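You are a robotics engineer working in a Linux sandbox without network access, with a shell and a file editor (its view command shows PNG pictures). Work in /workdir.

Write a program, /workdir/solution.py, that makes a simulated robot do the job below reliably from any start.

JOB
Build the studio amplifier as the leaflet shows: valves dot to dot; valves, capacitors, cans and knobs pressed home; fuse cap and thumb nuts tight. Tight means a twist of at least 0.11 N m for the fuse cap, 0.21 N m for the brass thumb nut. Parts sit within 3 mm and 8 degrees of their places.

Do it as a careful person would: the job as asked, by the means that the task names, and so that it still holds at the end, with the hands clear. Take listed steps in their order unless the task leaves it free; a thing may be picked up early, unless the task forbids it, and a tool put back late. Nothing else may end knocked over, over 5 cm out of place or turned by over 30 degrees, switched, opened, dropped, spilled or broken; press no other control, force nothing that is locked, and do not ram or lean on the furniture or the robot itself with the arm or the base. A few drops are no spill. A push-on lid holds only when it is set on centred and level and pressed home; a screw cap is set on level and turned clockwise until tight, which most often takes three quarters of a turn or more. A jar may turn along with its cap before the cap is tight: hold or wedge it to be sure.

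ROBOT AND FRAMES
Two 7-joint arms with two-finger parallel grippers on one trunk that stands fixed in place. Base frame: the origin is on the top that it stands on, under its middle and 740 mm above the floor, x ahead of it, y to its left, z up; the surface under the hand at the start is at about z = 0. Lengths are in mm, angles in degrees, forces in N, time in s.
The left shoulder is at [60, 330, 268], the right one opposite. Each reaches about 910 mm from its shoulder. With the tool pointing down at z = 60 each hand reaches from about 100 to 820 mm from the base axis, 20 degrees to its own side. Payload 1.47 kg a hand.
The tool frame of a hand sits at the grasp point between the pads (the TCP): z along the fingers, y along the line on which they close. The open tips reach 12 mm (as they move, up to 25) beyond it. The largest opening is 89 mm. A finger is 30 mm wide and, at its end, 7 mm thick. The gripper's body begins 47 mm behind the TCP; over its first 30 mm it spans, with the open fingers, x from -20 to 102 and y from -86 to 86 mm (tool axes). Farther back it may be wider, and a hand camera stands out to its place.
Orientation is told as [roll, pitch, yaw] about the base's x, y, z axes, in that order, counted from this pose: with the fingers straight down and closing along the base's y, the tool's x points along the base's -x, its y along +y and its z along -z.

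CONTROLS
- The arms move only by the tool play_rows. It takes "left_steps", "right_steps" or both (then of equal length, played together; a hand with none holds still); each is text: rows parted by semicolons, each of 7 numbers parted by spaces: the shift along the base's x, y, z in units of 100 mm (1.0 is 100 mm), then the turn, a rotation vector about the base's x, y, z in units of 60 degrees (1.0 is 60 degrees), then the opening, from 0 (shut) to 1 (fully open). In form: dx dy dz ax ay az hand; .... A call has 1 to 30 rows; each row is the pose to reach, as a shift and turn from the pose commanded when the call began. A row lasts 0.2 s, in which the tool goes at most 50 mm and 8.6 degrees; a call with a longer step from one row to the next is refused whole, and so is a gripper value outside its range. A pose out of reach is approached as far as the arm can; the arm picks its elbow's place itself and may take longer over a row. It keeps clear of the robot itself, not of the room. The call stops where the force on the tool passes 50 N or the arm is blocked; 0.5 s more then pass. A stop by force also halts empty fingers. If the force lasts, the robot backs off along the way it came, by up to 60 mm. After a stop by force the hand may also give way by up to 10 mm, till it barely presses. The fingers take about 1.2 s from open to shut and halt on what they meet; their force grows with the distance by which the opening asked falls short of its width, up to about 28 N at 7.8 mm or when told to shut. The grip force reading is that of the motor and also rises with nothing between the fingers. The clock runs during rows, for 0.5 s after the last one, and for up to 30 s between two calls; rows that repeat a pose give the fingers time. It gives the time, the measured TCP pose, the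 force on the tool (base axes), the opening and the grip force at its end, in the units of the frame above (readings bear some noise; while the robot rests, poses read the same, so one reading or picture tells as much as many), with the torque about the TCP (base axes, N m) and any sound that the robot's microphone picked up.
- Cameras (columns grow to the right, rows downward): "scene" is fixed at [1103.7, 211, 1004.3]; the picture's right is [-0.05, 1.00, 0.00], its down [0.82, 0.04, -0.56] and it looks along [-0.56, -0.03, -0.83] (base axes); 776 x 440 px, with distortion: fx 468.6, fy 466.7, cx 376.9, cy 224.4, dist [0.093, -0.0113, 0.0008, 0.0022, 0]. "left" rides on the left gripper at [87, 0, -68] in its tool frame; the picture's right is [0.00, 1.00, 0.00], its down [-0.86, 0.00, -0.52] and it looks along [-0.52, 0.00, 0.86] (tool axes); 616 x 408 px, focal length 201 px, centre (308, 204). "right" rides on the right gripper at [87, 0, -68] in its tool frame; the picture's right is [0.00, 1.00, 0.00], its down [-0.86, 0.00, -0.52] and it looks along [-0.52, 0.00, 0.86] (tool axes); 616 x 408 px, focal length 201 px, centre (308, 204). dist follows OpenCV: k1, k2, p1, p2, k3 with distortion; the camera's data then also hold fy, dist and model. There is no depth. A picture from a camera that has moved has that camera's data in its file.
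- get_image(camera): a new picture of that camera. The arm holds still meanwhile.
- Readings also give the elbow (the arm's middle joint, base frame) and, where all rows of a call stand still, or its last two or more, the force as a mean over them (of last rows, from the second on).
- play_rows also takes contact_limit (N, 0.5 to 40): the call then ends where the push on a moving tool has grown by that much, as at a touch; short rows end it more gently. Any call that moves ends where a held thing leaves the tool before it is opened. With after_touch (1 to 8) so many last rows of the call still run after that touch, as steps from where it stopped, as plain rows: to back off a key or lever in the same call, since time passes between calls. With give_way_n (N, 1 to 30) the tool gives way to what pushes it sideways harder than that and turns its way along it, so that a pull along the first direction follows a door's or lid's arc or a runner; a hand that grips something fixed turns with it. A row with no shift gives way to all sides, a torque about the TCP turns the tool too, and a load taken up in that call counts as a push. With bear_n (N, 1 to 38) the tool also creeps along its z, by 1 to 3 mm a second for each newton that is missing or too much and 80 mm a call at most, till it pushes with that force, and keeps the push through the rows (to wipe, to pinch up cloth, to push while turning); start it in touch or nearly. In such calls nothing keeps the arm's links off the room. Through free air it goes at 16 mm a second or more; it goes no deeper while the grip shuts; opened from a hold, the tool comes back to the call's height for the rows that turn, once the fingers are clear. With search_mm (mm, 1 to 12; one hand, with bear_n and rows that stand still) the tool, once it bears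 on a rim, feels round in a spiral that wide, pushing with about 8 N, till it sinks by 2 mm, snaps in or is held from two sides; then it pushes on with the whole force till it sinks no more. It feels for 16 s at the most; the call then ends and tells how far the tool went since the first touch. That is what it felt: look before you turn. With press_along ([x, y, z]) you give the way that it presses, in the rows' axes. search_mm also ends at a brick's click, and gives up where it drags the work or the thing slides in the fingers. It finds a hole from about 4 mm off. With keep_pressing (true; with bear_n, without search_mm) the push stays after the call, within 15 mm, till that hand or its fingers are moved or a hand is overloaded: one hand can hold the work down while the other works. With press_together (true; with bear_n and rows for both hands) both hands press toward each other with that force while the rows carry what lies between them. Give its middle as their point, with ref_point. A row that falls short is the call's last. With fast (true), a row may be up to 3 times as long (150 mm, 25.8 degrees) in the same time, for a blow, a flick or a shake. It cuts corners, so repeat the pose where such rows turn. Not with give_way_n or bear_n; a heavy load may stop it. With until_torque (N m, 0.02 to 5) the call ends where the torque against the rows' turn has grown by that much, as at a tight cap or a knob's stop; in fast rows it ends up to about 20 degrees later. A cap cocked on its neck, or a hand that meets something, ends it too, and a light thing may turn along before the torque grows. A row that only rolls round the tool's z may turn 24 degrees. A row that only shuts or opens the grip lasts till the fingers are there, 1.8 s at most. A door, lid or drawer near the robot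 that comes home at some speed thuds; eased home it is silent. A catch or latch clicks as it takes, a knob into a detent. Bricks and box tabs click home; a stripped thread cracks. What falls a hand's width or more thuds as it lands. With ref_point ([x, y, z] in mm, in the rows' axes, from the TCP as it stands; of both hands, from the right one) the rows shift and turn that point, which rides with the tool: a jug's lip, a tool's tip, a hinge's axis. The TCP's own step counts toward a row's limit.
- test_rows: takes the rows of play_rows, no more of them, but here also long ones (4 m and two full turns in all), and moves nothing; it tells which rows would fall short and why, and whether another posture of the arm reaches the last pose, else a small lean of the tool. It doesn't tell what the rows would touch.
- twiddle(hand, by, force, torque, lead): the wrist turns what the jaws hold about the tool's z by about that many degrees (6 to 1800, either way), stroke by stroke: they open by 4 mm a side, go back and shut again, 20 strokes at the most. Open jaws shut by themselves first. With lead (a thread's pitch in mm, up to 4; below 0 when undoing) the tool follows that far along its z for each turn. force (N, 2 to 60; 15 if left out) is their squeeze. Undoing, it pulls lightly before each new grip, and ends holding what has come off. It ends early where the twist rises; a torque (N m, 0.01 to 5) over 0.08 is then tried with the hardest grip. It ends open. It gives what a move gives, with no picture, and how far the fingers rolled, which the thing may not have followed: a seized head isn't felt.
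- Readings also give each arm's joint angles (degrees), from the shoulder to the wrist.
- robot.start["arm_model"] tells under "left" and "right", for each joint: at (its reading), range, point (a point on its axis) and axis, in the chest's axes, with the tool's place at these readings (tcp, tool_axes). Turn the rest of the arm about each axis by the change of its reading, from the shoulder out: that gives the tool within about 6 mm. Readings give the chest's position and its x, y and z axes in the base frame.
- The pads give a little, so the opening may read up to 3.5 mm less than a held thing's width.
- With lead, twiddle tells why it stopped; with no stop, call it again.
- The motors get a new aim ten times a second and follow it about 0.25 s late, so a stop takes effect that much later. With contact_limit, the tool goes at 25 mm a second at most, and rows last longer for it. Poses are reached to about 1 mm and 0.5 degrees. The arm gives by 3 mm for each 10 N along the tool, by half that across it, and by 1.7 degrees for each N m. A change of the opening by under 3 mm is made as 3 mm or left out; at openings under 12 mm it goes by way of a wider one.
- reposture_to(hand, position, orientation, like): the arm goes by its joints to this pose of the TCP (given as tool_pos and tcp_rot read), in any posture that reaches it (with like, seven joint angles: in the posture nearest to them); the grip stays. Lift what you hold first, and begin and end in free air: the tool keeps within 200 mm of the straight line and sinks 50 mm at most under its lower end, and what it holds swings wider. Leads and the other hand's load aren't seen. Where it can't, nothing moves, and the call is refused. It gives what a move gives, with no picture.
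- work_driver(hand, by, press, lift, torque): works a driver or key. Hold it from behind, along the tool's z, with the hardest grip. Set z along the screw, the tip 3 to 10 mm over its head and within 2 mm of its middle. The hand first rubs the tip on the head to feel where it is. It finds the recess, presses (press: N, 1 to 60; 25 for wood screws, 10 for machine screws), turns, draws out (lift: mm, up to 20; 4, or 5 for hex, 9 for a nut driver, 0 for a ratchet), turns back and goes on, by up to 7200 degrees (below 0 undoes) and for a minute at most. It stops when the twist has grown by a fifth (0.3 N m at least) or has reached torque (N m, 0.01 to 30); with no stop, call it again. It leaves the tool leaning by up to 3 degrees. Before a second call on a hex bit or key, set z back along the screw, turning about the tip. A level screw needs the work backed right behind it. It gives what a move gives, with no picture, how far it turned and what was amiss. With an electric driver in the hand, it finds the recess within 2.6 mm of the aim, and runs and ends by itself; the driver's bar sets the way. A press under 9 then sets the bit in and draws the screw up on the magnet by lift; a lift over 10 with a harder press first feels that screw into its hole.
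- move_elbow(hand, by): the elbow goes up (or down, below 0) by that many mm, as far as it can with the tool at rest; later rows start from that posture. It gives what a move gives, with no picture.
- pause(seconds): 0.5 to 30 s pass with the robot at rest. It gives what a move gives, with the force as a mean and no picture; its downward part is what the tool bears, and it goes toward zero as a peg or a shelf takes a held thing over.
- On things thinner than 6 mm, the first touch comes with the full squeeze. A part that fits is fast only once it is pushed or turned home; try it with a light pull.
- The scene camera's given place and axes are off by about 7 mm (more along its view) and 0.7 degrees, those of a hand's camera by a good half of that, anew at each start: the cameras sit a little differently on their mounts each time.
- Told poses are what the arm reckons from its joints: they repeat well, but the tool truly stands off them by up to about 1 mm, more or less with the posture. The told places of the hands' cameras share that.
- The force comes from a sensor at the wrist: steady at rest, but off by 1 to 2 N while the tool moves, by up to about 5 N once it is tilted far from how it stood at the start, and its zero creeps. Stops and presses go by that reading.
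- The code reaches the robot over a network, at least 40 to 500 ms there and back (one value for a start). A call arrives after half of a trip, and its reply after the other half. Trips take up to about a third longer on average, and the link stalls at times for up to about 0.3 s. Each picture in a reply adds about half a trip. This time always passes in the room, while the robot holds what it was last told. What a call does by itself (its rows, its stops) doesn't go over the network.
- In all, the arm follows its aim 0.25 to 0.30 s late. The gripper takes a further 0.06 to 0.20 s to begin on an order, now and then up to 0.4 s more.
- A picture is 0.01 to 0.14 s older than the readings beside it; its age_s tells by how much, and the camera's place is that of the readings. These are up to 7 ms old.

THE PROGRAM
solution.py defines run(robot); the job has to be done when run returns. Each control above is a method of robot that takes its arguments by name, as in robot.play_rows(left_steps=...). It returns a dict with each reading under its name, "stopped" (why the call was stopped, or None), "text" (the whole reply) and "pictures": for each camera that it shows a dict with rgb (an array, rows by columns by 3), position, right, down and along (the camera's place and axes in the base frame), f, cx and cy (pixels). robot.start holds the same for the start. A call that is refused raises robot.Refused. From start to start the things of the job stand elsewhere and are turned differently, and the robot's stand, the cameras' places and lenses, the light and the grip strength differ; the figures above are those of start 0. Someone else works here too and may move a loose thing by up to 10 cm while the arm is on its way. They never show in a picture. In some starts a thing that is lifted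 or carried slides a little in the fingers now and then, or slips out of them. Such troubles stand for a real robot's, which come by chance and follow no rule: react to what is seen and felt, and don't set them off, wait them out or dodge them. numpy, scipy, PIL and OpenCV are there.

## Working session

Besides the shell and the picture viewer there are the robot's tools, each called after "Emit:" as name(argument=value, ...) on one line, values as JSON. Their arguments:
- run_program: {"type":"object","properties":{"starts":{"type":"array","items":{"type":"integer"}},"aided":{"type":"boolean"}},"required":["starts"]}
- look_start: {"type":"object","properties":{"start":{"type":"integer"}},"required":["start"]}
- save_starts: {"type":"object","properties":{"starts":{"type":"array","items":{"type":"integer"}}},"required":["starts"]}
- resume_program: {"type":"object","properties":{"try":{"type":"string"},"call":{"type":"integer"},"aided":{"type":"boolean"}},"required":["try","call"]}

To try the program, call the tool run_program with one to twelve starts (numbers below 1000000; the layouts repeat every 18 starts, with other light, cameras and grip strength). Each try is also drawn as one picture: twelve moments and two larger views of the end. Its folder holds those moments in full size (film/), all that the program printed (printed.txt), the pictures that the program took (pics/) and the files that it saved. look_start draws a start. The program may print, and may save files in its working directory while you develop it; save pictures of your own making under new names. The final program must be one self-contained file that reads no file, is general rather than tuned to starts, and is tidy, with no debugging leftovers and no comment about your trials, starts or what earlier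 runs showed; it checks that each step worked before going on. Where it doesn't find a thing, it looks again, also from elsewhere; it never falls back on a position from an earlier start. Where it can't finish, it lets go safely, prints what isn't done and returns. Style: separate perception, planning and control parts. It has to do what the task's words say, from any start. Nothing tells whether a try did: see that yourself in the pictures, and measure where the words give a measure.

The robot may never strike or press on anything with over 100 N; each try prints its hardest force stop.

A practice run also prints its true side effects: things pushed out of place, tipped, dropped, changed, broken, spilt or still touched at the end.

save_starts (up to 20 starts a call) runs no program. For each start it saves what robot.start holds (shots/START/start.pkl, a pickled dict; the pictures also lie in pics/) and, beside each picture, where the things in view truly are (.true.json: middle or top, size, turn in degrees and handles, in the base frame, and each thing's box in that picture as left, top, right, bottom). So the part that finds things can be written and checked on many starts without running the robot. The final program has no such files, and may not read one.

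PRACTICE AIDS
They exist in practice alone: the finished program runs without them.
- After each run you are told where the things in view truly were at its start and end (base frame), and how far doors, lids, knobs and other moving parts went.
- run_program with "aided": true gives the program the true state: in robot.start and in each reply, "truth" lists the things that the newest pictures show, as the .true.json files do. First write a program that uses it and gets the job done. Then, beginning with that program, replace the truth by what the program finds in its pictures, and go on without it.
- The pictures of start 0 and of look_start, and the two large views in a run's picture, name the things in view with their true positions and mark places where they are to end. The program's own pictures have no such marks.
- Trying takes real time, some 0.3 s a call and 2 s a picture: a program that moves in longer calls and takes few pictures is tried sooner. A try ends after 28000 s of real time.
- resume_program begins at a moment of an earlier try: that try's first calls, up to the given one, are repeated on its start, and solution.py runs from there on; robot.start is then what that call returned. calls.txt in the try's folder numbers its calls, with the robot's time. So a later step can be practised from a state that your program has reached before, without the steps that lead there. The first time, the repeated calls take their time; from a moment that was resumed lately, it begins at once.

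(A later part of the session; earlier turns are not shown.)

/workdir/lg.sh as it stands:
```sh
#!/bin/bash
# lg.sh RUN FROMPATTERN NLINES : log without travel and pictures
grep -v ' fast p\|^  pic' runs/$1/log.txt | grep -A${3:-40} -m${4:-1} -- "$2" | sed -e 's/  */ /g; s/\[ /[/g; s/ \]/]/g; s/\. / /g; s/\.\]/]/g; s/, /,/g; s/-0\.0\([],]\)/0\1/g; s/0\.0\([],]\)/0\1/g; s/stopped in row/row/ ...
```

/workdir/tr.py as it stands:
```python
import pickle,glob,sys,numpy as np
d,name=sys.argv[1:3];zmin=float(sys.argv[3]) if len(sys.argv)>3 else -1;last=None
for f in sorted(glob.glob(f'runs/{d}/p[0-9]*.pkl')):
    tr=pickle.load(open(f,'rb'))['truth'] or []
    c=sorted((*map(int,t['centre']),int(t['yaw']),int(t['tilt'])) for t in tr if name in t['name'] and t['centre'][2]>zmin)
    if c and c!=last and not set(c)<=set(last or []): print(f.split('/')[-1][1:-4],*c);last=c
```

```bash
cd /workdir; ./lg.sh 009_start37 "STEP shield" 48 1 170 | tail -42
```

```text
 #183 t350 l play6 p[622.5 345.1 168.8] h47.2 l0.1 F[-0.4 -0.2 0.1] T[0.05,-0.09,-0.01] w40.8 foot105.3
LOAD shield can True 0.72 e[-0.9 0.3 0.6] yaw-0.1 tilt0.4/0 mark - in tool [-0.2 0.7 62.9] [0.1 0.1 -57]
LINEUP True 0.78 n176 e[-0.7 0.1] yaw-0.03
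 #186 t356 l play4 p[381.8 -27.7 188.1] h60.8 l0.1 F[-0.2 -0.6 0.2] T[0.11,-0.05,0.01] w40.8 foot125.2
LOAD shield can True 0.72 e[-0.7 -0.2 -0.1] yaw0.8 tilt0.1/0 mark - in tool [-0.1 0.8 63.2] [-0 -0.1 -57]
LINEUP True 0.72 n151 e[-0.8 -0.2] yaw-0.05
 #188 t357 l play1 p[382.2 -26.6 185.9] h60.9 l0.4 F[-0.4 -0.2 0.1] T[0.05,-0.09,0] w40.8 foot122.7
 #189 t358 l play1 p[380.9 -27.7 184.8] h60.8 l0.1 F[-0.3 0 0] T[0.01,-0.06,0] w40.8 foot121.6
 #190 t360 l play11 conta=3 p[382.2 -27.6 130] h61.3 l0.2 F[-0.1 -0.1 0.2] T[0.04,-0.03,0.01] w40.8 foot66.8
 #191 t363 l play7 conta=3 p[381.3 -26.9 114.7] h60.9 l0.1 F[0 -0.4 0.8] T[0.04,-0.03,-0.01] w40.8 foot51.5 ['row 7: CONTACT']
 #192 t380 l play3 bear_=28.0,searc=4 p[383 -28.9 113.9] h61.3 l1.0 F[-5.9 10.7 11.8] T[0.53,0.21,-0.02] w41.3 foot50.7 ['went: [1.0,-1.2,-0.4]']
LOAD shield can True 0.68 e[-1.2 0.1 0.4] yaw1.3 tilt1.2/1 mark - in tool [0 1.3 62.5] [-0.1 -0.3 -57]
 #194 t382 l play1 p[382.6 -28.6 114.4] h61.3 l1.1 F[-0.1 0 0.4] T[0.03,-0.03,0.01] w49.9
 #195 t384 l play5 p[384.6 -33.5 196.7] h61.3 l0.1 F[-0.4 -0.2 0.2] T[0.04,-0.09,0.01] w49.9
 #196 t385 l play1 p[380.9 -27.7 172.3] h61.3 l0.1 F[-0.1 -0.4 0.6] T[0.07,-0.04,0.01] w50.4
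 #197 t386 l play1 p[381 -27.4 171.9] h61.4 l0.1 F[-0.2 -0.4 0.4] T[0.08,-0.04,0.01] w0.0
 #198 t389 l play9 conta=3 p[380.8 -26.7 150] h61.3 l0.1 F[-0.1 -0.3 1.2] T[0.06,-0.03,0.01] w0.0 ['row 9: CONTACT']
 #199 t392 l play10 bear_=36 p[385.2 -30.6 149.7] h61.3 l1.0 F[-6.2 7.1 35.7] T[0.31,0.05,0] w0.0
 #200 t393 l play3 bear_=2 p[381.4 -26.9 150] h61.3 l0.1 F[-0.9 -0.3 2.8] T[0.05,-0.03,0] w0.0
 #201 t395 l play5 p[381.2 -26.3 233] h61.4 l0.1 F[-0.4 0.2 0.3] T[-0.01,-0.08,0.01] w0.0
!! Setback: the shield can does not go home.
RECOVER
STOCK () ['shield can']
 #203 t400 l repo1 p[646.2 328.3 399.5] h42.2 l0.2 F[-0.2 -0.2 0.4] T[0.04,-0.04,0] w0.0 q[0 31 1 46 0 104 -137]
 #215 t424 l repo1 p[379.4 115.5 399.9] h9.2 l0.1 F[-0.1 -0.1 0.3] T[0.03,-0.04,0] w88.8 q[34 -16 0 105 0 91 -137]
EXAMINE shield can False 0.16 e[-66.6 162.2 -1] yaw-15.2 tilt0.0/0 mark -
 #240 t466 l repo1 p[593.5 582.1 400.4] h-59.1 l0.2 F[-0.4 -0.3 0.1] T[0.04,-0.09,0] w88.8 q[-24 32 -2 44 1 104 95]
EXAMINE shield can False 0.18 e[-125.1 190.1 -20] yaw-0.2 tilt0.0/0 mark -
EXAMINE shield can False 0.18 e[-193.7 196 -33.9] yaw171.8 tilt89.9/0 mark -
EXAMINE shield can False 0.16 e[-159.4 166.7 -20] yaw-0.2 tilt0.0/0 mark -
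 #265 t508 l repo1 p[498.1 354.1 399.8] h-176.8 l0.2 F[-0.2 -0.5 0.1] T[0.07,-0.06,0.02] w88.8 q[-5 -6 2 96 0 90 0]
EXAMINE shield can True 0.38 e[-200.9 160.8 -34.3] yaw152.2 tilt89.2/0 mark -
STEP shield can (-135,-68) cpu59
GRASP shield can left spin60 pitch0 cost0.1 open58 socket
CONFIRM shield can True 0.58 e[-0.7 -0.4 -0] yaw-0.2 tilt0.0/0 mark -
 #279 t532 l play1 p[703 404.5 153.6] h-263.0 l0.2 F[-0.2 -0.3 0.1] T[0.04,-0.06,0] w58.1
 #280 t536 l play15 conta=6 p[701.9 404.6 83.2] h-263.0 l0.3 F[-0.2 0 0.2] T[0,-0.06,0.01] w58.1
 #281 t538 l play1 p[701.7 404.6 83.8] h-262.9 l0.3 F[-0.5 -0.1 0.5] T[0.01,-0.06,0] w41.5
 #282 t540 l play6 p[701.8 404.6 169.1] h-263.0 l0.3 F[0 -0.2 -0.2] T[0.03,-0.01,0] w41.5 foot105.6
LOAD shield can True 0.67 e[-0.9 -0.4 0.3] yaw7.5 tilt0.5/0 mark - in tool [0.3 1 63.5] [-0.3 -0.4 -57]
LINEUP True 0.75 n323 e[-0.3 -0.6] yaw-0.15
 #285 t546 l play4 p[381.6 -26.6 188.7] h-249.1 l0.3 F[-0.2 0 0.5] T[-0.01,-0.04,0.01] w41.3 foot125.2
```

```bash
cd /workdir; ./lg.sh 009_start45 "STEP shield" 50 1 170 | grep "bear\|conta=3\|^LOAD\|^LINE\|^GRASP" | head -22; python tr.py 009_start37 "shield" 60 | head -12
```

```text
GRASP shield can left spin10 pitch0 cost0.0 open58 socket
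LOAD shield can True 0.67 e[0.6 -0.2 0.1] yaw-179.5 tilt1.0/1 mark - in tool [1.5 0.6 63.4] [-0.7 0.1 -57]
LINEUP True 0.63 n351 e[0.5 0] yaw-0.16
LOAD shield can True 0.63 e[0.7 0.4 -0.1] yaw-179.0 tilt0.4/0 mark - in tool [1 0.4 63.4] [-0.7 0 -57]
LINEUP True 0.57 n285 e[0.7 -0.1] yaw-0.31
 #257 t537 l play12 conta=3 p[352.6 -5.8 130.6] h-125.1 l0.6 F[0.3 -0.2 -0.2] T[0.03,0.05,0.01] w40.6 foot67.1
 #258 t540 l play7 conta=3 p[352.6 -5.8 115] h-125.6 l0.6 F[0 0.2 0.5] T[0.05,0.1,0.01] w40.6 foot51.5 ['row 7: CONTACT']
 #259 t548 l play3 bear_=28.0,searc=4 p[351.4 -5.1 112.8] h-125.4 l1.4 F[3.1 -3.2 -1.3] T[0.57,0.61,-0.03] w41.3 foot49.4 ['went: [-1.1,0.8,-1.8]','heard: snap','row 3: S
GRASP shield can left spin-190 pitch0 cost0.0 open58 socket
LOAD shield can True 0.68 e[0.9 0.5 -0.5] yaw179.8 tilt0.4/0 mark - in tool [-0.2 -0.4 63.6] [0.2 0.2 -57]
LINEUP True 0.68 n416 e[-0.1 0.2] yaw-0.11
LOAD shield can True 0.65 e[1 -0.2 -0.1] yaw179.8 tilt0.2/0 mark - in tool [0.2 -0.3 63.7] [-0.2 0.1 -57]
LINEUP True 0.63 n364 e[0.1 -0.3] yaw-0.13
 #275 t578 l play11 conta=3 p[398.3 40.4 130.4] h34.8 l0.5 F[-0.1 -0.2 -0.7] T[0.03,0,0.01] w40.6 foot66.7
 #276 t580 l play7 conta=3 p[398.5 40.4 115.2] h34.8 l0.2 F[0.1 0 0.3] T[0.03,0.04,0.01] w40.6 foot51.5 ['row 7: CONTACT']
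 #277 t597 l play3 bear_=28.0,searc=4 p[399.9 39.5 114.4] h33.8 l1.0 F[-2.1 6.1 4.3] T[0.33,0.17,0.01] w40.6 foot50.7 ['went: [1.1,-0.7,-0.4]']
LOAD shield can True 0.67 e[0.8 0.7 0.2] yaw178.8 tilt1.1/1 mark - in tool [0.8 -0.1 63.2] [-0.9 -0.1 -57]
 #283 t606 l play9 conta=3 p[398.8 39.2 149.8] h33.8 l0.7 F[0.4 -0.1 0.5] T[0.03,0.09,0.01] w0.0 ['row 9: CONTACT']
 #284 t609 l play10 bear_=36 p[400.5 37.7 148.5] h33.6 l0.4 F[-11.4 7.9 36.7] T[0.11,0.52,-0.01] w0.0 ['heard: snap']
 #285 t610 l play3 bear_=2 p[398.7 39.6 148.3] h33.7 l0.6 F[-0.5 -0.5 2.3] T[0,0.12,0] w0.0
050_l_highshieldcan (382, -28, 234, 51, 0)
051_l_hovershieldcan (382, -27, 162, 50, 0)
052_l_hovershieldcan (383, -28, 88, 50, 1)
053_l_stock (382, -27, 88, 52, 0)
086_l_highshieldcan (381, -27, 234, 43, 0) (382, -27, 88, 52, 0)
087_l_hovershieldcan (382, -27, 88, 52, 0) (382, -27, 162, 44, 0)
088_l_hovershieldcan (381, -29, 161, 41, 0) (382, -27, 87, 50, 0)
089_l_hovershieldcan (381, -28, 161, 46, 0) (382, -27, 87, 51, 0)
090_l_hovershieldcan (381, -28, 161, 47, 0) (382, -27, 87, 51, 0)
091_l_hovershieldcan (381, -28, 161, 38, 0) (382, -27, 87, 51, 0)
092_l_hovershieldcan (382, -28, 161, 38, 0) (382, -27, 87, 50, 0)
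093_l_hovershieldcan (380, -28, 161, 49, 0) (382, -27, 87, 50, 0)
```

```bash
cd /workdir; for s in 47 48 50; do echo == $s; ./lg.sh 009_start$s "STEP rect" 900 1 200 | awk '/STEP valve guard/{exit} {print}' | grep "bear\|conta=3\|^STEP\|^!!" | sed -e 's/#[0-9]* t[0-9]* //; s/play[0-9]* //; s/conta=3/touch/; s/bear_=28.0,searc=4/S28/; s/,.row 3: SANK.//; s/\[.row .: CONTACT.\]/C/' | head -19 | cut -c1-150; done
```

```text
== 47
STEP rectifier valve (-62,0) cpu32
 r touch p[357.5 94.1 130.3] h-169.5 l1.0 F[-0.2 -0.3 0.2] T[0,0.03,0.02] w35.2 foot48.1 C
 r S28 p[357 93.6 118.1] h-168.9 l0.7 F[-0.8 -0.1 0.4] T[0.02,-0.01,0] w35.2 foot35.9 ['went: [-0.5,-0.7,-12.0]','heard: snap']
STEP output valve (62,0) cpu34
 r touch p[442.8 180.5 132.5] h-166.6 l1.3 F[0.1 -0.1 0] T[-0.08,-0.01,0] w44.0 foot48.6 C
 r S28 p[443.4 182.4 120.5] h-165.4 l1.2 F[-0.3 -1 0.6] T[0,0.1,-0.04] w44.0 foot36.6 ['went: [0.5,1.8,-12.1]','heard: snap']
STEP output valve (0,0) cpu36
 r touch p[400.6 137.1 131.5] h-173.6 l0.9 F[0.3 0.2 0.4] T[-0.02,-0.01,-0.04] w44.5 foot47.8 C
 r S28 p[399.3 137.4 119.3] h-174.9 l1.5 F[-0.9 -0.2 0.6] T[0.01,-0.01,-0.03] w44.5 foot35.6 ['went: [-1.8,0,-12.3]','heard: snap']
== 48
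STEP rectifier valve (-62,0) cpu33
 r touch p[342.1 -151.7 86.7] h-47.8 l72.3 F[-0.2 0.1 -0.4] T[0.17,0.07,-0.04] w36.0 foot7.0 C
 r touch p[357.1 93.7 130.6] h-166.2 l0.9 F[0.4 -1 0.3] T[0.09,0.03,0.03] w35.6 foot47.8 C
 r S28 p[357.4 94.8 118.7] h-165.6 l1.5 F[-0.4 -1.2 0] T[0.17,-0.09,0.01] w35.6 foot36.0 ['went: [0.4,1.0,-10.8]','heard: snap']
STEP output valve (62,0) cpu39
 r touch p[443.1 181.4 132.1] h-105.4 l0.7 F[0.2 -0.5 -1.1] T[0.21,0.02,-0.01] w44.0 foot49.0 C
 r S28 p[444.1 183.3 120.8] h-105.5 l1.6 F[0.5 0.2 -1.7] T[0.38,-0.31,-0.08] w44.0 foot37.7 ['went: [0.9,2.0,-9.2]','heard: snap']
STEP output valve (0,0) cpu41
 r touch p[399.5 137.3 133.3] h82.9 l0.4 F[-0.6 -0.7 -1.1] T[0.1,0.08,0.01] w44.4 foot48.8 C
 r S28 p[401 140.9 126.3] h83.6 l1.2 F[-0.7 -1.9 0.6] T[0.02,0.07,0.04] w44.4 foot41.8 ['went: [1.7,2.7,-5.7]']
 r touch p[400.4 137.3 183.9] h83.6 l1.2 F[0 -0.8 0.2] T[0.08,0,0] w0.0 ['row 10: CONTACT']
 r bear_=36 p[404.4 142.7 183.2] h83.5 l2.4 F[-3 -4.6 35.9] T[0.02,-0.05,-0.08] w0.0
 r bear_=2 p[401 138.4 183.8] h83.7 l1.2 F[-0.4 -0.6 8.3] T[0.07,-0.05,0.03] w0.0
!! Setback: the output valve does not go home.
STEP output valve (0,0) cpu105
 r touch p[399.6 136.4 131.9] h-170.7 l1.3 F[-0.1 -0.4 -1.1] T[0.12,-0.07,-0.09] w44.0 foot48.1 C
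 r S28 p[397.9 137 119.2] h-171.3 l0.9 F[0 -0.3 -0.9] T[0.03,-0.04,-0.05] w44.0 foot35.4 ['went: [-1.3,0.1,-12.6]','heard: snap']
== 50
STEP rectifier valve (-62,0) cpu32
 r touch p[355.3 93.2 130.7] h-115.1 l0.3 F[-0.7 0.8 -0.3] T[0.02,0.07,0.02] w35.9 foot48.9 C
 r S28 p[357.2 95.8 123.1] h-115.0 l2.0 F[-0.8 -0.6 0.7] T[0,0.01,0.01] w35.9 foot41.4 ['went: [1.6,2.2,-5.7]']
 r touch p[356.7 95.2 172] h-115.1 l2.1 F[0 0.1 0.9] T[-0.04,0.01,0] w0.0 ['row 11: CONTACT']
 r bear_=36 p[359.2 98.9 171.6] h-115.1 l0.9 F[-5.4 -6.6 36.4] T[-0.3,0.07,0] w0.0
 r bear_=2 p[356.6 95.5 172] h-115.0 l1.8 F[0.2 0.5 5.2] T[-0.11,0.02,-0.01] w0.0
!! Setback: the rectifier valve does not go home.
STEP rectifier valve (-62,0) cpu40
!! Setback: there is no room to put the rectifier valve in as it is held.
 r touch p[327 -133.5 83.6] h-166.2 l1.0 F[-0.1 0.4 0.6] T[-0.03,-0.04,0] w35.7 foot6.3 C
STEP rectifier valve (-62,0) cpu41
 r touch p[355.8 93 130.5] h-165.9 l0.5 F[-0.6 -0.4 0.5] T[-0.07,-0.02,0.02] w35.7 foot48.5 C
 r S28 p[355.1 93.6 118.1] h-162.7 l1.2 F[-0.4 0.2 1] T[0.01,-0.09,0.03] w35.7 foot36.1 ['went: [-1.0,0.4,-12.2]','heard: snap']
STEP output valve (62,0) cpu42
 r touch p[443.3 180.8 131.8] h-166.2 l0.9 F[-0.1 -0.4 0.7] T[0.02,-0.02,0.06] w44.1 foot48.2 C
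 r S28 p[445.4 183.8 124.1] h-165.8 l1.7 F[-1.4 -1.4 0.8] T[-0.03,-0.05,0] w44.1 foot40.5 ['went: [2.3,2.9,-6.5]']
 r touch p[442.5 181.9 181.7] h-165.8 l1.7 F[-0.7 -0.2 1.1] T[-0.05,-0.07,0] w0.0 ['row 11: CONTACT']
 r bear_=36 p[444.7 185.9 181] h-165.8 l3.1 F[-5 -5.3 35.4] T[-0.04,0.05,0.04] w0.0
 r bear_=2 p[442.4 182.9 181.5] h-165.8 l1.9 F[-1.2 0.1 8.7] T[0,-0.08,-0.02] w0.0
```

```bash
cd /workdir; grep -h -B7 -A3 "searc=4" runs/009_start50/log.txt | grep -v "pic\|play1 \|LINEUP\|fast\|play[4-7]  " | sed -e 's/  */ /g; s/ in tool.*//; s/T\[[^]]*\]//; s/bear_=28.0,searc=4/S28/; s/the right tool went since the first touch/went/' | cut -c1-230 | head -40; python tr.py 009_start50 "output" 85 | head -12
```

```text
LOAD rectifier valve True 0.45 e[-0.4 0.4 0.7] yaw-0.2 tilt0.5/0 mark None
 #82 t195 r play8 conta=3 p[355.3 93.2 130.7] h-115.1 l0.3 F[-0.7 0.8 -0.3]  w35.9 foot48.9 ['stopped in row 5: CONTACT']
 #83 t199 r play3 S28 p[357.2 95.8 123.1] h-115.0 l2.0 F[-0.8 -0.6 0.7]  w35.9 foot41.4 ['went: [1.6, 2.2, -5.7]', 'stopped in row 3: it sank and bears again, or is held from two sides']
LOAD rectifier valve True 0.39 e[-0.8 -0.6 0.5] yaw-0.0 tilt2.4/2 mark None
--
LOAD rectifier valve True 0.37 e[-0.4 -0.7 0.3] yaw3.1 tilt0.2/0 mark None
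 #142 t320 r play8 conta=3 p[355.8 93. 130.5] h-165.9 l0.5 F[-0.6 -0.4 0.5]  w35.7 foot48.5 ['stopped in row 5: CONTACT']
 #143 t330 r play3 S28 p[355.1 93.6 118.1] h-162.7 l1.2 F[-0.4 0.2 1. ]  w35.7 foot36.1 ['went: [-1.0, 0.4, -12.2]', 'heard: snap', 'stopped in row 3: it sank and bears again, or is held from two sides']
STEP output valve (62, 0) cpu42
--
LOAD output valve True 0.42 e[0.9 0.4 1.1] yaw1.2 tilt0.7/0 mark 0.2
 #165 t377 r play8 conta=3 p[443.3 180.8 131.8] h-166.2 l0.9 F[-0.1 -0.4 0.7]  w44.1 foot48.2 ['stopped in row 5: CONTACT']
 #166 t381 r play3 S28 p[445.4 183.8 124.1] h-165.8 l1.7 F[-1.4 -1.4 0.8]  w44.1 foot40.5 ['went: [2.3, 2.9, -6.5]', 'stopped in row 3: it sank and bears again, or is held from two sides']
LOAD output valve True 0.39 e[-0.8 0.4 0.8] yaw2.5 tilt2.7/2 mark 3.7
--
LOAD output valve True 0.25 e[ -2.3 -5.9 -18.6] yaw-1.3 tilt9.7/6 mark None
 #362 t895 r play3 p[451.7 198.6 218.3] h-115.3 l0.9 F[0. 0. 2.9]  w44.1 foot130.6 ['stopped in row 3: the force on the tool passed its limit at 69 N (the readings are from after the stop)']
 #363 t897 r play3 p[454.5 202.2 217.5] h-115.3 l1.6 F[-0.7 1.2 3. ]  w44.1 foot130.0 ['stopped in row 3: the force on the tool passed its limit at 71 N (the readings are from after the stop)']
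 #364 t898 r play30 conta=3 p[454.7 202.6 217.5] h-115.2 l1.6 F[-1.1 1.2 1.3]  w44.1 foot130.0 ['stopped in row 3: CONTACT']
 #365 t916 r play3 S28 p[454.1 203.1 217.4] h-114.9 l1.7 F[-0.2 2.6 7. ]  w44.1 foot129.9 ['went: [0.0, 0.3, -0.1]']
LOAD output valve True 0.22 e[ -3.3 -5.4 -18.3] yaw-1.0 tilt4.2/14 mark None
 #367 t919 r play8 p[454.8 207.2 216.5] h-114.1 l0.8 F[-0.9 1. 1.9]  w44.3 foot129.3 ['stopped in row 6: the force on the tool passed its limit at 59 N (the readings are from after the stop)']
LOAD output valve True 0.20 e[ -3. -3. -19.9] yaw-0.6 tilt4.1/17 mark None
 #370 t924 r play3 p[454.4 208.8 216. ] h-111.7 l1.6 F[-1.1 0.7 3. ]  w44.1 foot128.6 ['stopped in row 3: the force on the tool passed its limit at 73 N (the readings are from after the stop)']
 #371 t925 r play3 p[453.9 209. 215.8] h-111.4 l2.2 F[-1.1 1.1 2.7]  w44.1 foot128.5 ['stopped in row 3: the force on the tool passed its limit at 79 N (the readings are from after the stop)']
 #372 t927 r play30 conta=3 p[454.1 209. 215.9] h-111.3 l2.1 F[-0.6 0.8 0.9]  w44.1 foot128.6 ['stopped in row 3: CONTACT']
 #373 t945 r play3 S28 p[453.9 210.2 215.9] h-110.4 l1.7 F[-1.3 1.9 6.4]  w44.1 foot128.5 ['went: [0.0, 0.9, 0.2]']
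LOAD output valve True 0.21 e[ -2.9 -3.3 -20.3] yaw-0.5 tilt4.8/18 mark None
LOAD output valve True 0.17 e[ -1.9 -1.6 -20.4] yaw0.3 tilt3.3/21 mark None
 #378 t952 r play3 p[456.1 212.3 215. ] h-117.7 l1.5 F[-1.3 1.9 2. ]  w44.3 foot127.2 ['stopped in row 3: the force on the tool passed its limit at 57 N (the readings are from after the stop)']
 #379 t954 r play3 p[457. 212.2 214.9] h-118.5 l1.4 F[-0.6 2. 1.8]  w44.1 foot127.0 ['stopped in row 3: the force on the tool passed its limit at 57 N (the readings are from after the stop)']
 #380 t955 r play30 conta=3 p[457.5 212.5 214.9] h-118.5 l1.5 F[-0.3 1.5 0.3]  w44.1 foot127.1 ['stopped in row 3: CONTACT']
 #381 t973 r play3 S28 p[455.7 220.6 208.2] h-117.1 l6.1 F[ 4. 9.7 20.5]  w45.6 foot121.4 ['right hand out of reach, approached as far as the arm can: row 3 (row 3: the arm is stretched; short by 0.0 mm and 0.0 degrees)', 'went: [
LOAD output valve True 0.20 e[ -3. -3.3 -20.7] yaw2.1 tilt8.1/28 mark None
LOAD output valve True 0.18 e[ -2.2 -1.8 -20.7] yaw0.8 tilt3.6/22 mark None
 #386 t980 r play3 p[450.7 215.4 214.5] h-108.1 l6.4 F[-0.5 3.9 0.9]  w44.7 foot126.6 ['stopped in row 3: the force on the tool passed its limit at 73 N (the readings are from after the stop)']
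 #387 t982 r play3 p[451.8 214.2 215.4] h-107.5 l7.6 F[-0.7 3.3 2.2]  w44.7 foot127.1 ['stopped in row 3: the force on the tool passed its limit at 74 N (the readings are from after the stop)']
 #388 t984 r play30 conta=3 p[452. 214.8 215.6] h-107.5 l7.7 F[0.1 2.2 0.5]  w44.7 foot127.3 ['stopped in row 3: CONTACT']
 #389 t1001 r play3 S28 p[455.1 215.8 214.2] h-107.5 l7.4 F[-0.5 2.4 8.4]  w45.1 foot126.0 ['went: [2.9, 0.9, -1.4]']
LOAD output valve True 0.17 e[ 0.4 2.4 -21.7] yaw-0.5 tilt2.7/20 mark None
049_r_highoutputvalve (443, 181, 256, 45, 0)
050_r_hoveroutputvalve (443, 181, 117, 44, 0)
051_r_hoveroutputvalve (445, 183, 99, 45, 2)
052_r_stock (444, 183, 99, 45, 1)
118_r_highoutputvalve (443, 181, 255, 45, 0) (444, 183, 99, 45, 1)
119_r_hoveroutputvalve (443, 181, 95, 45, 1) (445, 187, 209, 46, 6)
120_r_hoveroutputvalve (443, 181, 95, 45, 1) (451, 197, 207, 46, 14)
121_r_hoveroutputvalve (443, 180, 95, 45, 2) (452, 199, 207, 48, 17)
122_r_hoveroutputvalve (444, 180, 95, 45, 2) (451, 201, 207, 50, 18)
123_r_hoveroutputvalve (443, 180, 95, 45, 2) (449, 202, 206, 44, 21)
124_r_hoveroutputvalve (442, 178, 95, 45, 4) (450, 207, 202, 40, 28)
125_r_hoveroutputvalve (443, 178, 96, 45, 4) (448, 203, 205, 49, 22)
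```

```bash
cd /workdir; ls; ls runs; wc -l src/*
```

```text
amp.py
ba.py
cam.py
det.py
detall.sh
devhook.py
devlib.py
dv.py
exp.py
fix004.pkl
geo.py
lay.py
lg.sh
mk.sh
mock.py
mont.py
o1.txt
o2.txt
pics
plan18.py
prof.py
runs
shots
solution.py
src
start0
t.py
tab.py
tr.py
v
002_start16
003_start0
004_start0
004_start11
004_start2
005_start0
006_start0
006_start2
006_start4
007_start0
007_start11
007_start2
008_start19
008_start21
008_start22
008_start23
008_start25
008_start28
008_start29
008_start30
008_start31
008_start33
008_start34
008_start35
009_start36
009_start37
009_start38
009_start39
009_start40
009_start45
009_start46
009_start47
009_start48
009_start49
009_start50
009_start52
   197 src/10_geometry.py
    38 src/20_robot_shape.py
   107 src/30_kit.py
   158 src/35_parts.py
   268 src/40_views.py
   200 src/50_finding.py
    63 src/55_bench.py
   183 src/60_planning.py
   225 src/65_grasps.py
   204 src/70_control.py
   151 src/75_scout.py
   221 src/80_fitter.py
    42 src/90_job.py
  2057 total
```

```bash
cd /workdir; cat src/70_control.py
```

```text
# ======================================================================================================================
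# Control: the hands
# ======================================================================================================================

TRAVEL_HEIGHT, RESTING_HEIGHT = 230.0, 400.0


class Setback(Exception):
    """A step did not go as planned; looking again and retrying may mend it."""


class Hand:
    """One arm with its gripper and camera. Rows are reckoned from the pose that was last measured."""

    def __init__(self, robot, side):
        self.robot, self.side = robot, side
        self.linkage = Linkage(robot.start["arm_model"][side], np.array(robot.start["chest position"]))
        self.mount = Mount()
        self.reading = robot.start
        self.order = min(1.0, self.opening / FULL_OPENING)
        self.load = None         # the part in the fingers, in the tool's frame

    def value(self, name):
        return np.array(self.reading[f"{self.side}_{name}"], float)

    @property
    def pose(self):
        axes = Rotation.from_euler("xyz", self.value("tcp_rot"), degrees=True).as_matrix() @ FINGERS_DOWN
        return pose_of(self.value("tool_pos"), axes)

    @property
    def joints(self):
        return self.value("joint angles")

    @property
    def opening(self):
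        return float(self.value("width"))

    @property
    def held(self):
        return replace(self.load, pose=self.pose @ self.load.pose)

    @property
    def foot_height(self):
        return self.held.pose[2, 3]

    @property
    def cargo(self):
        return self.load.solids if self.load else []

    @property
    def solids(self):
        """The room that the arm takes up."""
        points = self.linkage.forward(self.joints[None])[1][0]
        links = [Solid.rod(points[1], points[3], 60), Solid.rod(points[3], points[5], 55)]
        return links + [solid.placed(self.pose) for solid in HAND_SOLIDS + finger_solids(self.opening) + self.cargo]

    @property
    def resting(self):
        return self.off(rest_pose(self.side)) < 20

    def holds(self, kind):
        return 0.6 * kind.width < self.opening < kind.width + 3.5

    def off(self, goal):
        return pose_gap(self.pose, goal)

    def call(self, control, **arguments):
        try:
            reply = getattr(self.robot, control)(**arguments)
        except self.robot.Refused as refusal:
            raise Setback(f"the robot refused a move: {refusal}") from None
        self.reading = {**self.reading, **reply}
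        return reply

    def play(self, poses, opening=None, **options):
        """Plays the poses as rows, in as many calls as it takes; returns the last reply."""
        if opening is not None:
            self.order = float(np.clip(opening / FULL_OPENING, 0, 1))
        origin, poses = self.pose, list(poses)
        while True:
            rows = []
            for pose in poses[:30]:
                twist = rotation_vector(pose[:3, :3] @ origin[:3, :3].T)
                if norm(twist) > 152:
                    break
                rows.append([*(pose[:3, 3] - origin[:3, 3]) / 100, *twist / 60, self.order])
            text = ";".join(" ".join(f"{number:.5f}" for number in row) for row in rows)
            reply = self.call("play_rows", **{f"{self.side}_steps": text}, **options)
            if self.load and "left the tool" in reply["text"]:
                self.grip(0)
            if self.load and not self.holds(self.load.kind):
                raise Setback(f"the {self.load.kind.name} slipped out of the fingers")
            origin, poses = poses[len(rows) - 1], poses[len(rows):]
            if reply["stopped"] or not poses:
                return reply

    def line(self, goal, stride=30, **options):
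        return self.play(glide(self.pose, goal, stride, 8), **options)

    def settle(self, goal, within=0.3):
        for _ in range(2):
            if self.off(goal) > within:
                self.line(goal)

    def touch(self, goal, force, stride=3):
        """Moves toward a pose till something pushes back with this force; tells whether something did."""
        return bool(self.line(goal, stride, contact_limit=force)["stopped"])

    def bear(self, force, rows=3, **options):
        """Pushes straight down with this force; tells whether something snapped home."""
        return "snap" in self.play([self.pose] * rows, bear_n=force, press_along=[0, 0, -1], **options)["text"]

    def withdraw(self, distance=STANDOFF):
        self.line(backed(self.pose, distance), 20)

    def grip(self, opening):
        self.play([self.pose], opening)

    def release(self, slack=9):
        self.load = None
        self.grip(self.opening + slack)

    def sweep(self, legs, opening=None):
        """Runs quickly through the legs of a planned path, resting at its corners."""
        rows = [pose for leg in legs for pose in [*leg[1:-1:2], leg[-1], leg[-1]]]
        if rows and self.play(rows, opening, fast=True)["stopped"]:
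            raise Setback("the hand was stopped on its way")

    def reposture(self, goal):
        """Goes to a pose in free air in the posture with the elbow up."""
        orientation = Rotation.from_matrix(goal[:3, :3] @ FINGERS_DOWN).as_euler("xyz", degrees=True)
        self.call("reposture_to", hand=self.side, position=goal[:3, 3].tolist(), orientation=orientation.tolist(),
                  like=self.linkage.posture_for([goal])[0][0].tolist())

    def travel(self, goal, solids, opening, lowest):
        """Goes round or over the solids to a pose in free air, changing the arm's posture on the way if need be."""
        def path_to(pose, lowest):
            width = max(self.opening, opening or 0)
            return plan_path(self.linkage, self.joints, self.pose, pose, width, solids, self.cargo, lowest)

        for again in (False, True):
            legs = path_to(goal, lowest)
            if again or legs is None or abs(self.joints[2]) > 35:
                lift = path_to(lifted(self.linkage, self.pose, RESTING_HEIGHT), 0)
                if lift is not None:
                    self.sweep(lift)
                    self.reposture(lifted(self.linkage, goal, RESTING_HEIGHT))
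                    legs = path_to(goal, lowest)
            if legs is None:
                raise Setback("there is no clear way for the hand")
            self.sweep(legs, opening)
            if self.off(goal) < 8:
                return
        raise Setback("the arm falls short")

    def view(self, picture=None):
        picture = picture or self.call("get_image", camera=self.side)["pictures"][self.side]
        blind = [solid.placed(self.pose) for solid in finger_solids(self.opening) + HAND_SOLIDS[:2]]
        return View(picture, self.mount, blind)


class Arms:
    """The two hands, kept clear of the things on the bench and of each other."""

    def __init__(self, robot, bench):
        self.hands, self.bench = {side: Hand(robot, side) for side in SHOULDERS}, bench

    def other(self, hand):
        return next(other for other in self.hands.values() if other is not hand)

    def obstacles(self, hand):
        return self.bench.obstacles() + self.other(hand).solids

    def use(self, side):
        """A hand, once the other one is out of its way."""
        self.park(self.other(self.hands[side]))
        return self.hands[side]

    def park(self, hand):
        if not hand.resting:
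            hand.travel(rest_pose(hand.side), self.obstacles(hand), None, RESTING_HEIGHT)

    def go(self, hand, goal, opening=None):
        """Takes a hand to a pose: straight there if that is nearly above or below it, else high over the bench."""
        hop = pose_gap(shifted(hand.pose, (goal[2, 3] - hand.pose[2, 3]) * Z), goal) < 25
        hand.travel(goal, self.obstacles(hand), opening, RESTING_HEIGHT if hand.resting else 0 if hop else TRAVEL_HEIGHT)

    def look(self, hand, tools, floor=0.0):
        """A view from the first of these poses that the hand can get to above this floor, or None."""
        solids = [*self.obstacles(hand), Solid.box((-200, -900, -50), (1200, 900, floor))]
        opening = hand.opening if hand.load else FULL_OPENING
        tool = first_free(hand.linkage, tools, opening, solids, load=hand.cargo)
        if tool is None:
            return None
        try:
            self.go(hand, tool, None if hand.load else opening)
        except Setback:
            if hand.load:
                raise
            return None
        return hand.view()
```

```bash
cd /workdir; cat src/80_fitter.py src/90_job.py
```

```text
# ======================================================================================================================
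# Control: handling the parts
# ======================================================================================================================

PRESSING_FORCE = 28.0


class Fitter:
    """Takes parts from where they are and puts them in their sockets."""

    def __init__(self, arms, scout, bench):
        self.arms, self.scout, self.bench = arms, scout, bench

    def fit(self, kind, at):
        """Puts a part of this kind in its socket, by way of a tray if it has to be taken anew."""
        socket, handling = socket_for(kind, at, self.bench), HANDLING[kind]
        for _ in range(4):
            hand, spot = self.fetch(kind, socket)
            if spot is socket:
                break
            self.put_down(hand, spot)
        else:
            raise Setback(f"the {kind.name} cannot be taken so that it fits")
        if kind.marked_on("foot"):
            self.scout.read_pins(hand)
        if handling.snaps:
            self.press_in(hand, socket)
        else:
            self.set_in(hand, socket)
            if handling.torque:
                self.screw_down(hand, socket)
            hand.release()
            hand.withdraw()
        self.bench.fitted.append(Part(kind, pose_of((*at, handling.home))))

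    def fetch(self, kind, socket):
        """Picks up a part of this kind; returns the hand that has it and the place to which it can take it."""
        for _ in range(6):
            part, grasp = self.choose(kind, socket)
            hand, planned = self.arms.use(grasp.side), part.pose
            self.arms.go(hand, backed(planned @ grasp.grip, STANDOFF), grasp.opening)
            if not self.scout.confirm(part, hand.view()):
                if not self.scout.examine(part):
                    self.scout.take_stock([part.middle])
            elif pose_gap(planned @ grasp.grip, part.pose @ grasp.grip) < 4:
                self.pick(hand, part, grasp)
                return hand, grasp.place
        raise Setback(f"the {kind.name} is never where it was seen")

    def choose(self, kind, socket):
        """The part of this kind that is easiest to get at, and the grasp for it."""
        bench = self.bench
        home = nearest_side(bench.tray_of(kind).pose[:3, 3])
        linkages = {side: self.arms.hands[side].linkage for side in sorted(SHOULDERS, key=lambda side: side != home)}
        for part in sorted((part for part in bench.loose if part.kind is kind), key=lambda part: not part.upright):
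            if not part.examined and kind.marked_on("side") and not self.scout.examine(part):
                self.scout.take_stock([part.middle])
                raise Setback(f"the {kind.name} was not where it had been seen")
            grasp = plan_move(part, socket, bench, linkages)
            if grasp:
                return part, grasp
        raise Setback(f"no {kind.name} can be got at")

    def pick(self, hand, part, grasp):
        tool = part.pose @ grasp.grip
        hand.line(backed(tool, STANDOFF - 15))
        if abs(hand.opening - grasp.opening) > 3:
            hand.grip(grasp.opening)
        if hand.touch(tool, 6, stride=5) and hand.off(tool) > 2:
            part.examined, part.score = False, 0
            raise Setback(f"the hand met something on its way to the {part.kind.name}")
        hand.settle(tool, 0.8)
        hand.grip(0)
        if not hand.holds(part.kind):
            hand.grip(grasp.opening)
            part.examined, part.score = False, 0
            raise Setback(f"the fingers missed the {part.kind.name}")
        self.bench.loose.remove(part)
        hand.load = Part(part.kind, inverse(grasp.grip), examined=part.examined and part.upright)
        hand.line(shifted(hand.pose, STANDOFF * Z), 15)

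    def aim(self, hand, spot, height, angle):
        """The tool's pose that has the held part's foot at this height over its place."""
        return spot.pose(height, angle) @ inverse(hand.load.pose)

    def bring(self, hand, spot):
        """Carries the held part high over its place and makes sure of that; returns which way round it goes in."""
        low = spot.seat + STANDOFF
        high = max(low, *(shape.pose[2, 3] + shape.half[2] + 15 for shape in spot.fixture.shapes))
        for _ in range(3):
            solids = self.arms.obstacles(hand)
            angle = plan_turn(hand.linkage, hand.pose, hand.load, spot, solids)
            if angle is None:
                raise Setback(f"there is no room to put the {hand.load.kind.name} in as it is held")
            tools = [self.aim(hand, spot, height, angle) for height in np.linspace(low, high, 4)]
            self.arms.go(hand, tools[max(np.flatnonzero(hand.linkage.posture_for(tools)[1]), default=0)])
            planned = self.aim(hand, spot, spot.seat, angle)
            if not self.scout.line_up(hand, spot.fixture, 6) and spot.fixture is self.bench.chassis:
                self.scout.locate_chassis(hand, None)
            elif pose_gap(planned, self.aim(hand, spot, spot.seat, angle)) < 5:
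                break
        if HANDLING[hand.load.kind].torque and spot.fixture is self.bench.chassis:
            back = turning_room(hand.linkage, hand.joints, planned, spot.pose(0)[:3, 3], 1, hand.opening + 9, solids)
            self.roll(hand, hand.held.pose[:3, 3], back)
            angle += back
        return angle

    def lower(self, hand, spot, angle, depth):
        """Lines the held part up by sight just over its place, and lowers it till it touches or is at this height."""
        hand.line(self.aim(hand, spot, spot.clear + 9, angle), 20)
        self.scout.line_up(hand, spot.fixture, 2)
        hand.settle(self.aim(hand, spot, spot.clear + 6, angle))
        if spot.clear - spot.strands > 30 and hand.touch(self.aim(hand, spot, spot.strands + 8, angle), 3, stride=5):
            return True
        return hand.touch(self.aim(hand, spot, depth, angle), 3)

    def set_in(self, hand, spot):
        """Sets the held part in a place that takes it without force."""
        angle = self.bring(hand, spot)
        for _ in range(3):
            self.lower(hand, spot, angle, spot.seat - 1.5)
            if not spot.takes(hand.foot_height) and hand.load.kind is GUARD:
                hand.bear(6, rows=8, give_way_n=2)
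            if not spot.takes(hand.foot_height):
                hand.bear(8, search_mm=3)
            if spot.takes(hand.foot_height):
                return angle
            hand.line(shifted(hand.pose, (spot.clear + 9 - hand.foot_height) * Z), 10)
        raise Setback(f"the {hand.load.kind.name} finds no way in")

    def put_down(self, hand, spot):
        angle = self.set_in(hand, spot)
        self.bench.loose.append(Part(hand.load.kind, spot.pose(spot.seat, angle), examined=hand.load.examined))
        hand.release(12)
        hand.withdraw()

    def press_in(self, hand, socket):
        """Presses the held part home, turned a little either way if its key finds no way in."""
        kind, angle = hand.load.kind, self.bring(hand, socket)
        for extra in (0, 4, -4, 8, -8):
            home = self.lower(hand, socket, angle + extra, socket.seat - 3) and hand.bear(PRESSING_FORCE, search_mm=4)
            if not home:
                self.scout.check_load(hand, hand.view())
            if home or socket.takes(hand.foot_height):
                hand.release()
                hand.withdraw()
                return None if home else self.press_on(hand, kind, socket)
            hand.line(shifted(hand.pose, (socket.clear + 9 - hand.foot_height) * Z), 10)
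        raise Setback(f"the {kind.name} finds no way in")

    def press_on(self, hand, kind, socket):
        """Presses with the shut fingers on a part that stands in its socket."""
        def tips_at(height):
            return pose_of(socket.pose(height + kind.height)[:3, 3] - fingertip(0) * hand.pose[:3, 2], hand.pose[:3, :3])

        hand.line(tips_at(socket.strands + 15))
        hand.grip(0)
        hand.touch(tips_at(socket.seat - 3), 3)
        snapped = hand.bear(36, rows=10)
        hand.bear(2)
        short = hand.pose[2, 3] - tips_at(socket.seat)[2, 3]
        hand.withdraw()
        if not snapped and abs(short) > 1.5:
            raise Setback(f"the {kind.name} does not go home")

    def roll(self, hand, centre, angle, step=20, **options):
        """Turns a hand about the vertical through a point; tells whether it was stopped."""
        tool = hand.pose
        if angle_between(tool[:3, 2], -Z) > 1.5 or norm((tool[:3, 3] - centre)[:2]) > 4:
            step = min(step, 8)
        angles = np.linspace(0, angle, int(np.ceil(abs(angle) / step)) + 1)[1:]
        return len(angles) > 0 and bool(hand.play([swung(tool, turn(Z, a), centre) for a in angles], **options)["stopped"])

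    def screw_down(self, hand, socket):
        """Turns the held part clockwise, stroke by stroke, till it has been felt to be tight twice running."""
        kind, solids = hand.load.kind, self.arms.obstacles(hand)
        handling, centre, stops = HANDLING[kind], hand.held.pose[:3, 3], 0
        for _ in range(24):
            room = turning_room(hand.linkage, hand.joints, hand.pose, centre, -1, kind.width + 9, solids)
            near = hand.foot_height < handling.home + 3
            stopped = self.roll(hand, centre, -room, 8 if near else 20, bear_n=4, until_torque=handling.torque)
            height = hand.foot_height
            stops = stops + 1 if stopped and height < handling.home + 2.5 else 0
            if stops == 2:
                return
            if stopped and not stops:
                self.roll(hand, centre, 40)
            hand.release()
            tool = pose_of(centre * (1, 1, 0) + max(height, handling.home) * Z) @ grip_on(kind, heading_of(hand.pose))
            hand.line(tool)
            back = turning_room(hand.linkage, hand.joints, tool, centre, 1, kind.width + 9, solids)
            back = min(back, 60) if stops else back
            self.roll(hand, centre, back)
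            hand.settle(swung(tool, turn(Z, back), centre))
            hand.grip(0)
            hand.load = Part(kind, inverse(grip_on(kind, 0)))
        raise Setback(f"the {kind.name} does not come tight")

    def recover(self):
        """After a setback, frees the hands and finds out where things are."""
        for hand in self.arms.hands.values():
            if hand.load and not hand.holds(hand.load.kind):
                lost, hand.load = hand.held.middle, None
                hand.withdraw(max(TRAVEL_HEIGHT - hand.pose[2, 3], 10))
                self.scout.take_stock([lost])
            elif hand.load:
                self.put_back(hand)
            elif hand.pose[2, 3] < TRAVEL_HEIGHT - 40:
                hand.withdraw()
        self.scout.take_stock()

    def put_back(self, hand):
        """Puts the held part on its tray, standing or else lying."""
        bench = self.bench
        hand.line(shifted(hand.pose, max(200 - hand.foot_height, 5) * Z), 15)
        for spot in standing_places(hand.held, bench, SHOULDERS[hand.side]):
            if plan_turn(hand.linkage, hand.pose, hand.load, spot, self.arms.obstacles(hand)) is not None:
                return self.put_down(hand, spot)
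        raise Setback(f"there is no place to put the {hand.load.kind.name} back")


# ======================================================================================================================
# The job
# ======================================================================================================================

STEPS = [*((KNOB, at) for at in SHAFTS),
         (FUSE, FUSE_HOLDER), (CAP, FUSE_HOLDER),
         *((CAPACITOR, at) for at in CAPACITOR_SOCKETS),
         *((DRIVER, at) for at in DRIVER_SOCKETS),
         *((CAN, at) for at in DRIVER_SOCKETS),
         (RECTIFIER, RECTIFIER_SOCKET), *((OUTPUT, at) for at in reversed(OUTPUT_SOCKETS)),
         (GUARD, (0, 0)),
         *((NUT, at) for at in POSTS)]
ATTEMPTS = 5


def persist(step, recover):
    """Does a step, recovering from setbacks and trying again; tells whether it was done."""
    for attempt in range(ATTEMPTS):
        try:
            if attempt:
                recover()
            step()
            return True
        except Setback as setback:
            print(f"Setback: {setback}.")
    return False


def run(robot):
    bench = Bench()
    arms = Arms(robot, bench)
    scout = Scout(arms, bench)
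    fitter = Fitter(arms, scout, bench)
    undone = list(STEPS)
    if persist(lambda: scout.survey(robot.start["pictures"]), lambda: None) and persist(scout.take_stock, lambda: None):
        while undone and persist(lambda: fitter.fit(*undone[0]), fitter.recover):
            undone.pop(0)
    for hand in arms.hands.values():
        if hand.load:
            persist(fitter.recover, lambda: None)
        persist(lambda: arms.park(hand), hand.withdraw)
    print("Not done: " + ", ".join(kind.name for kind, _ in undone) + "." if undone else "The amplifier is built.")
```

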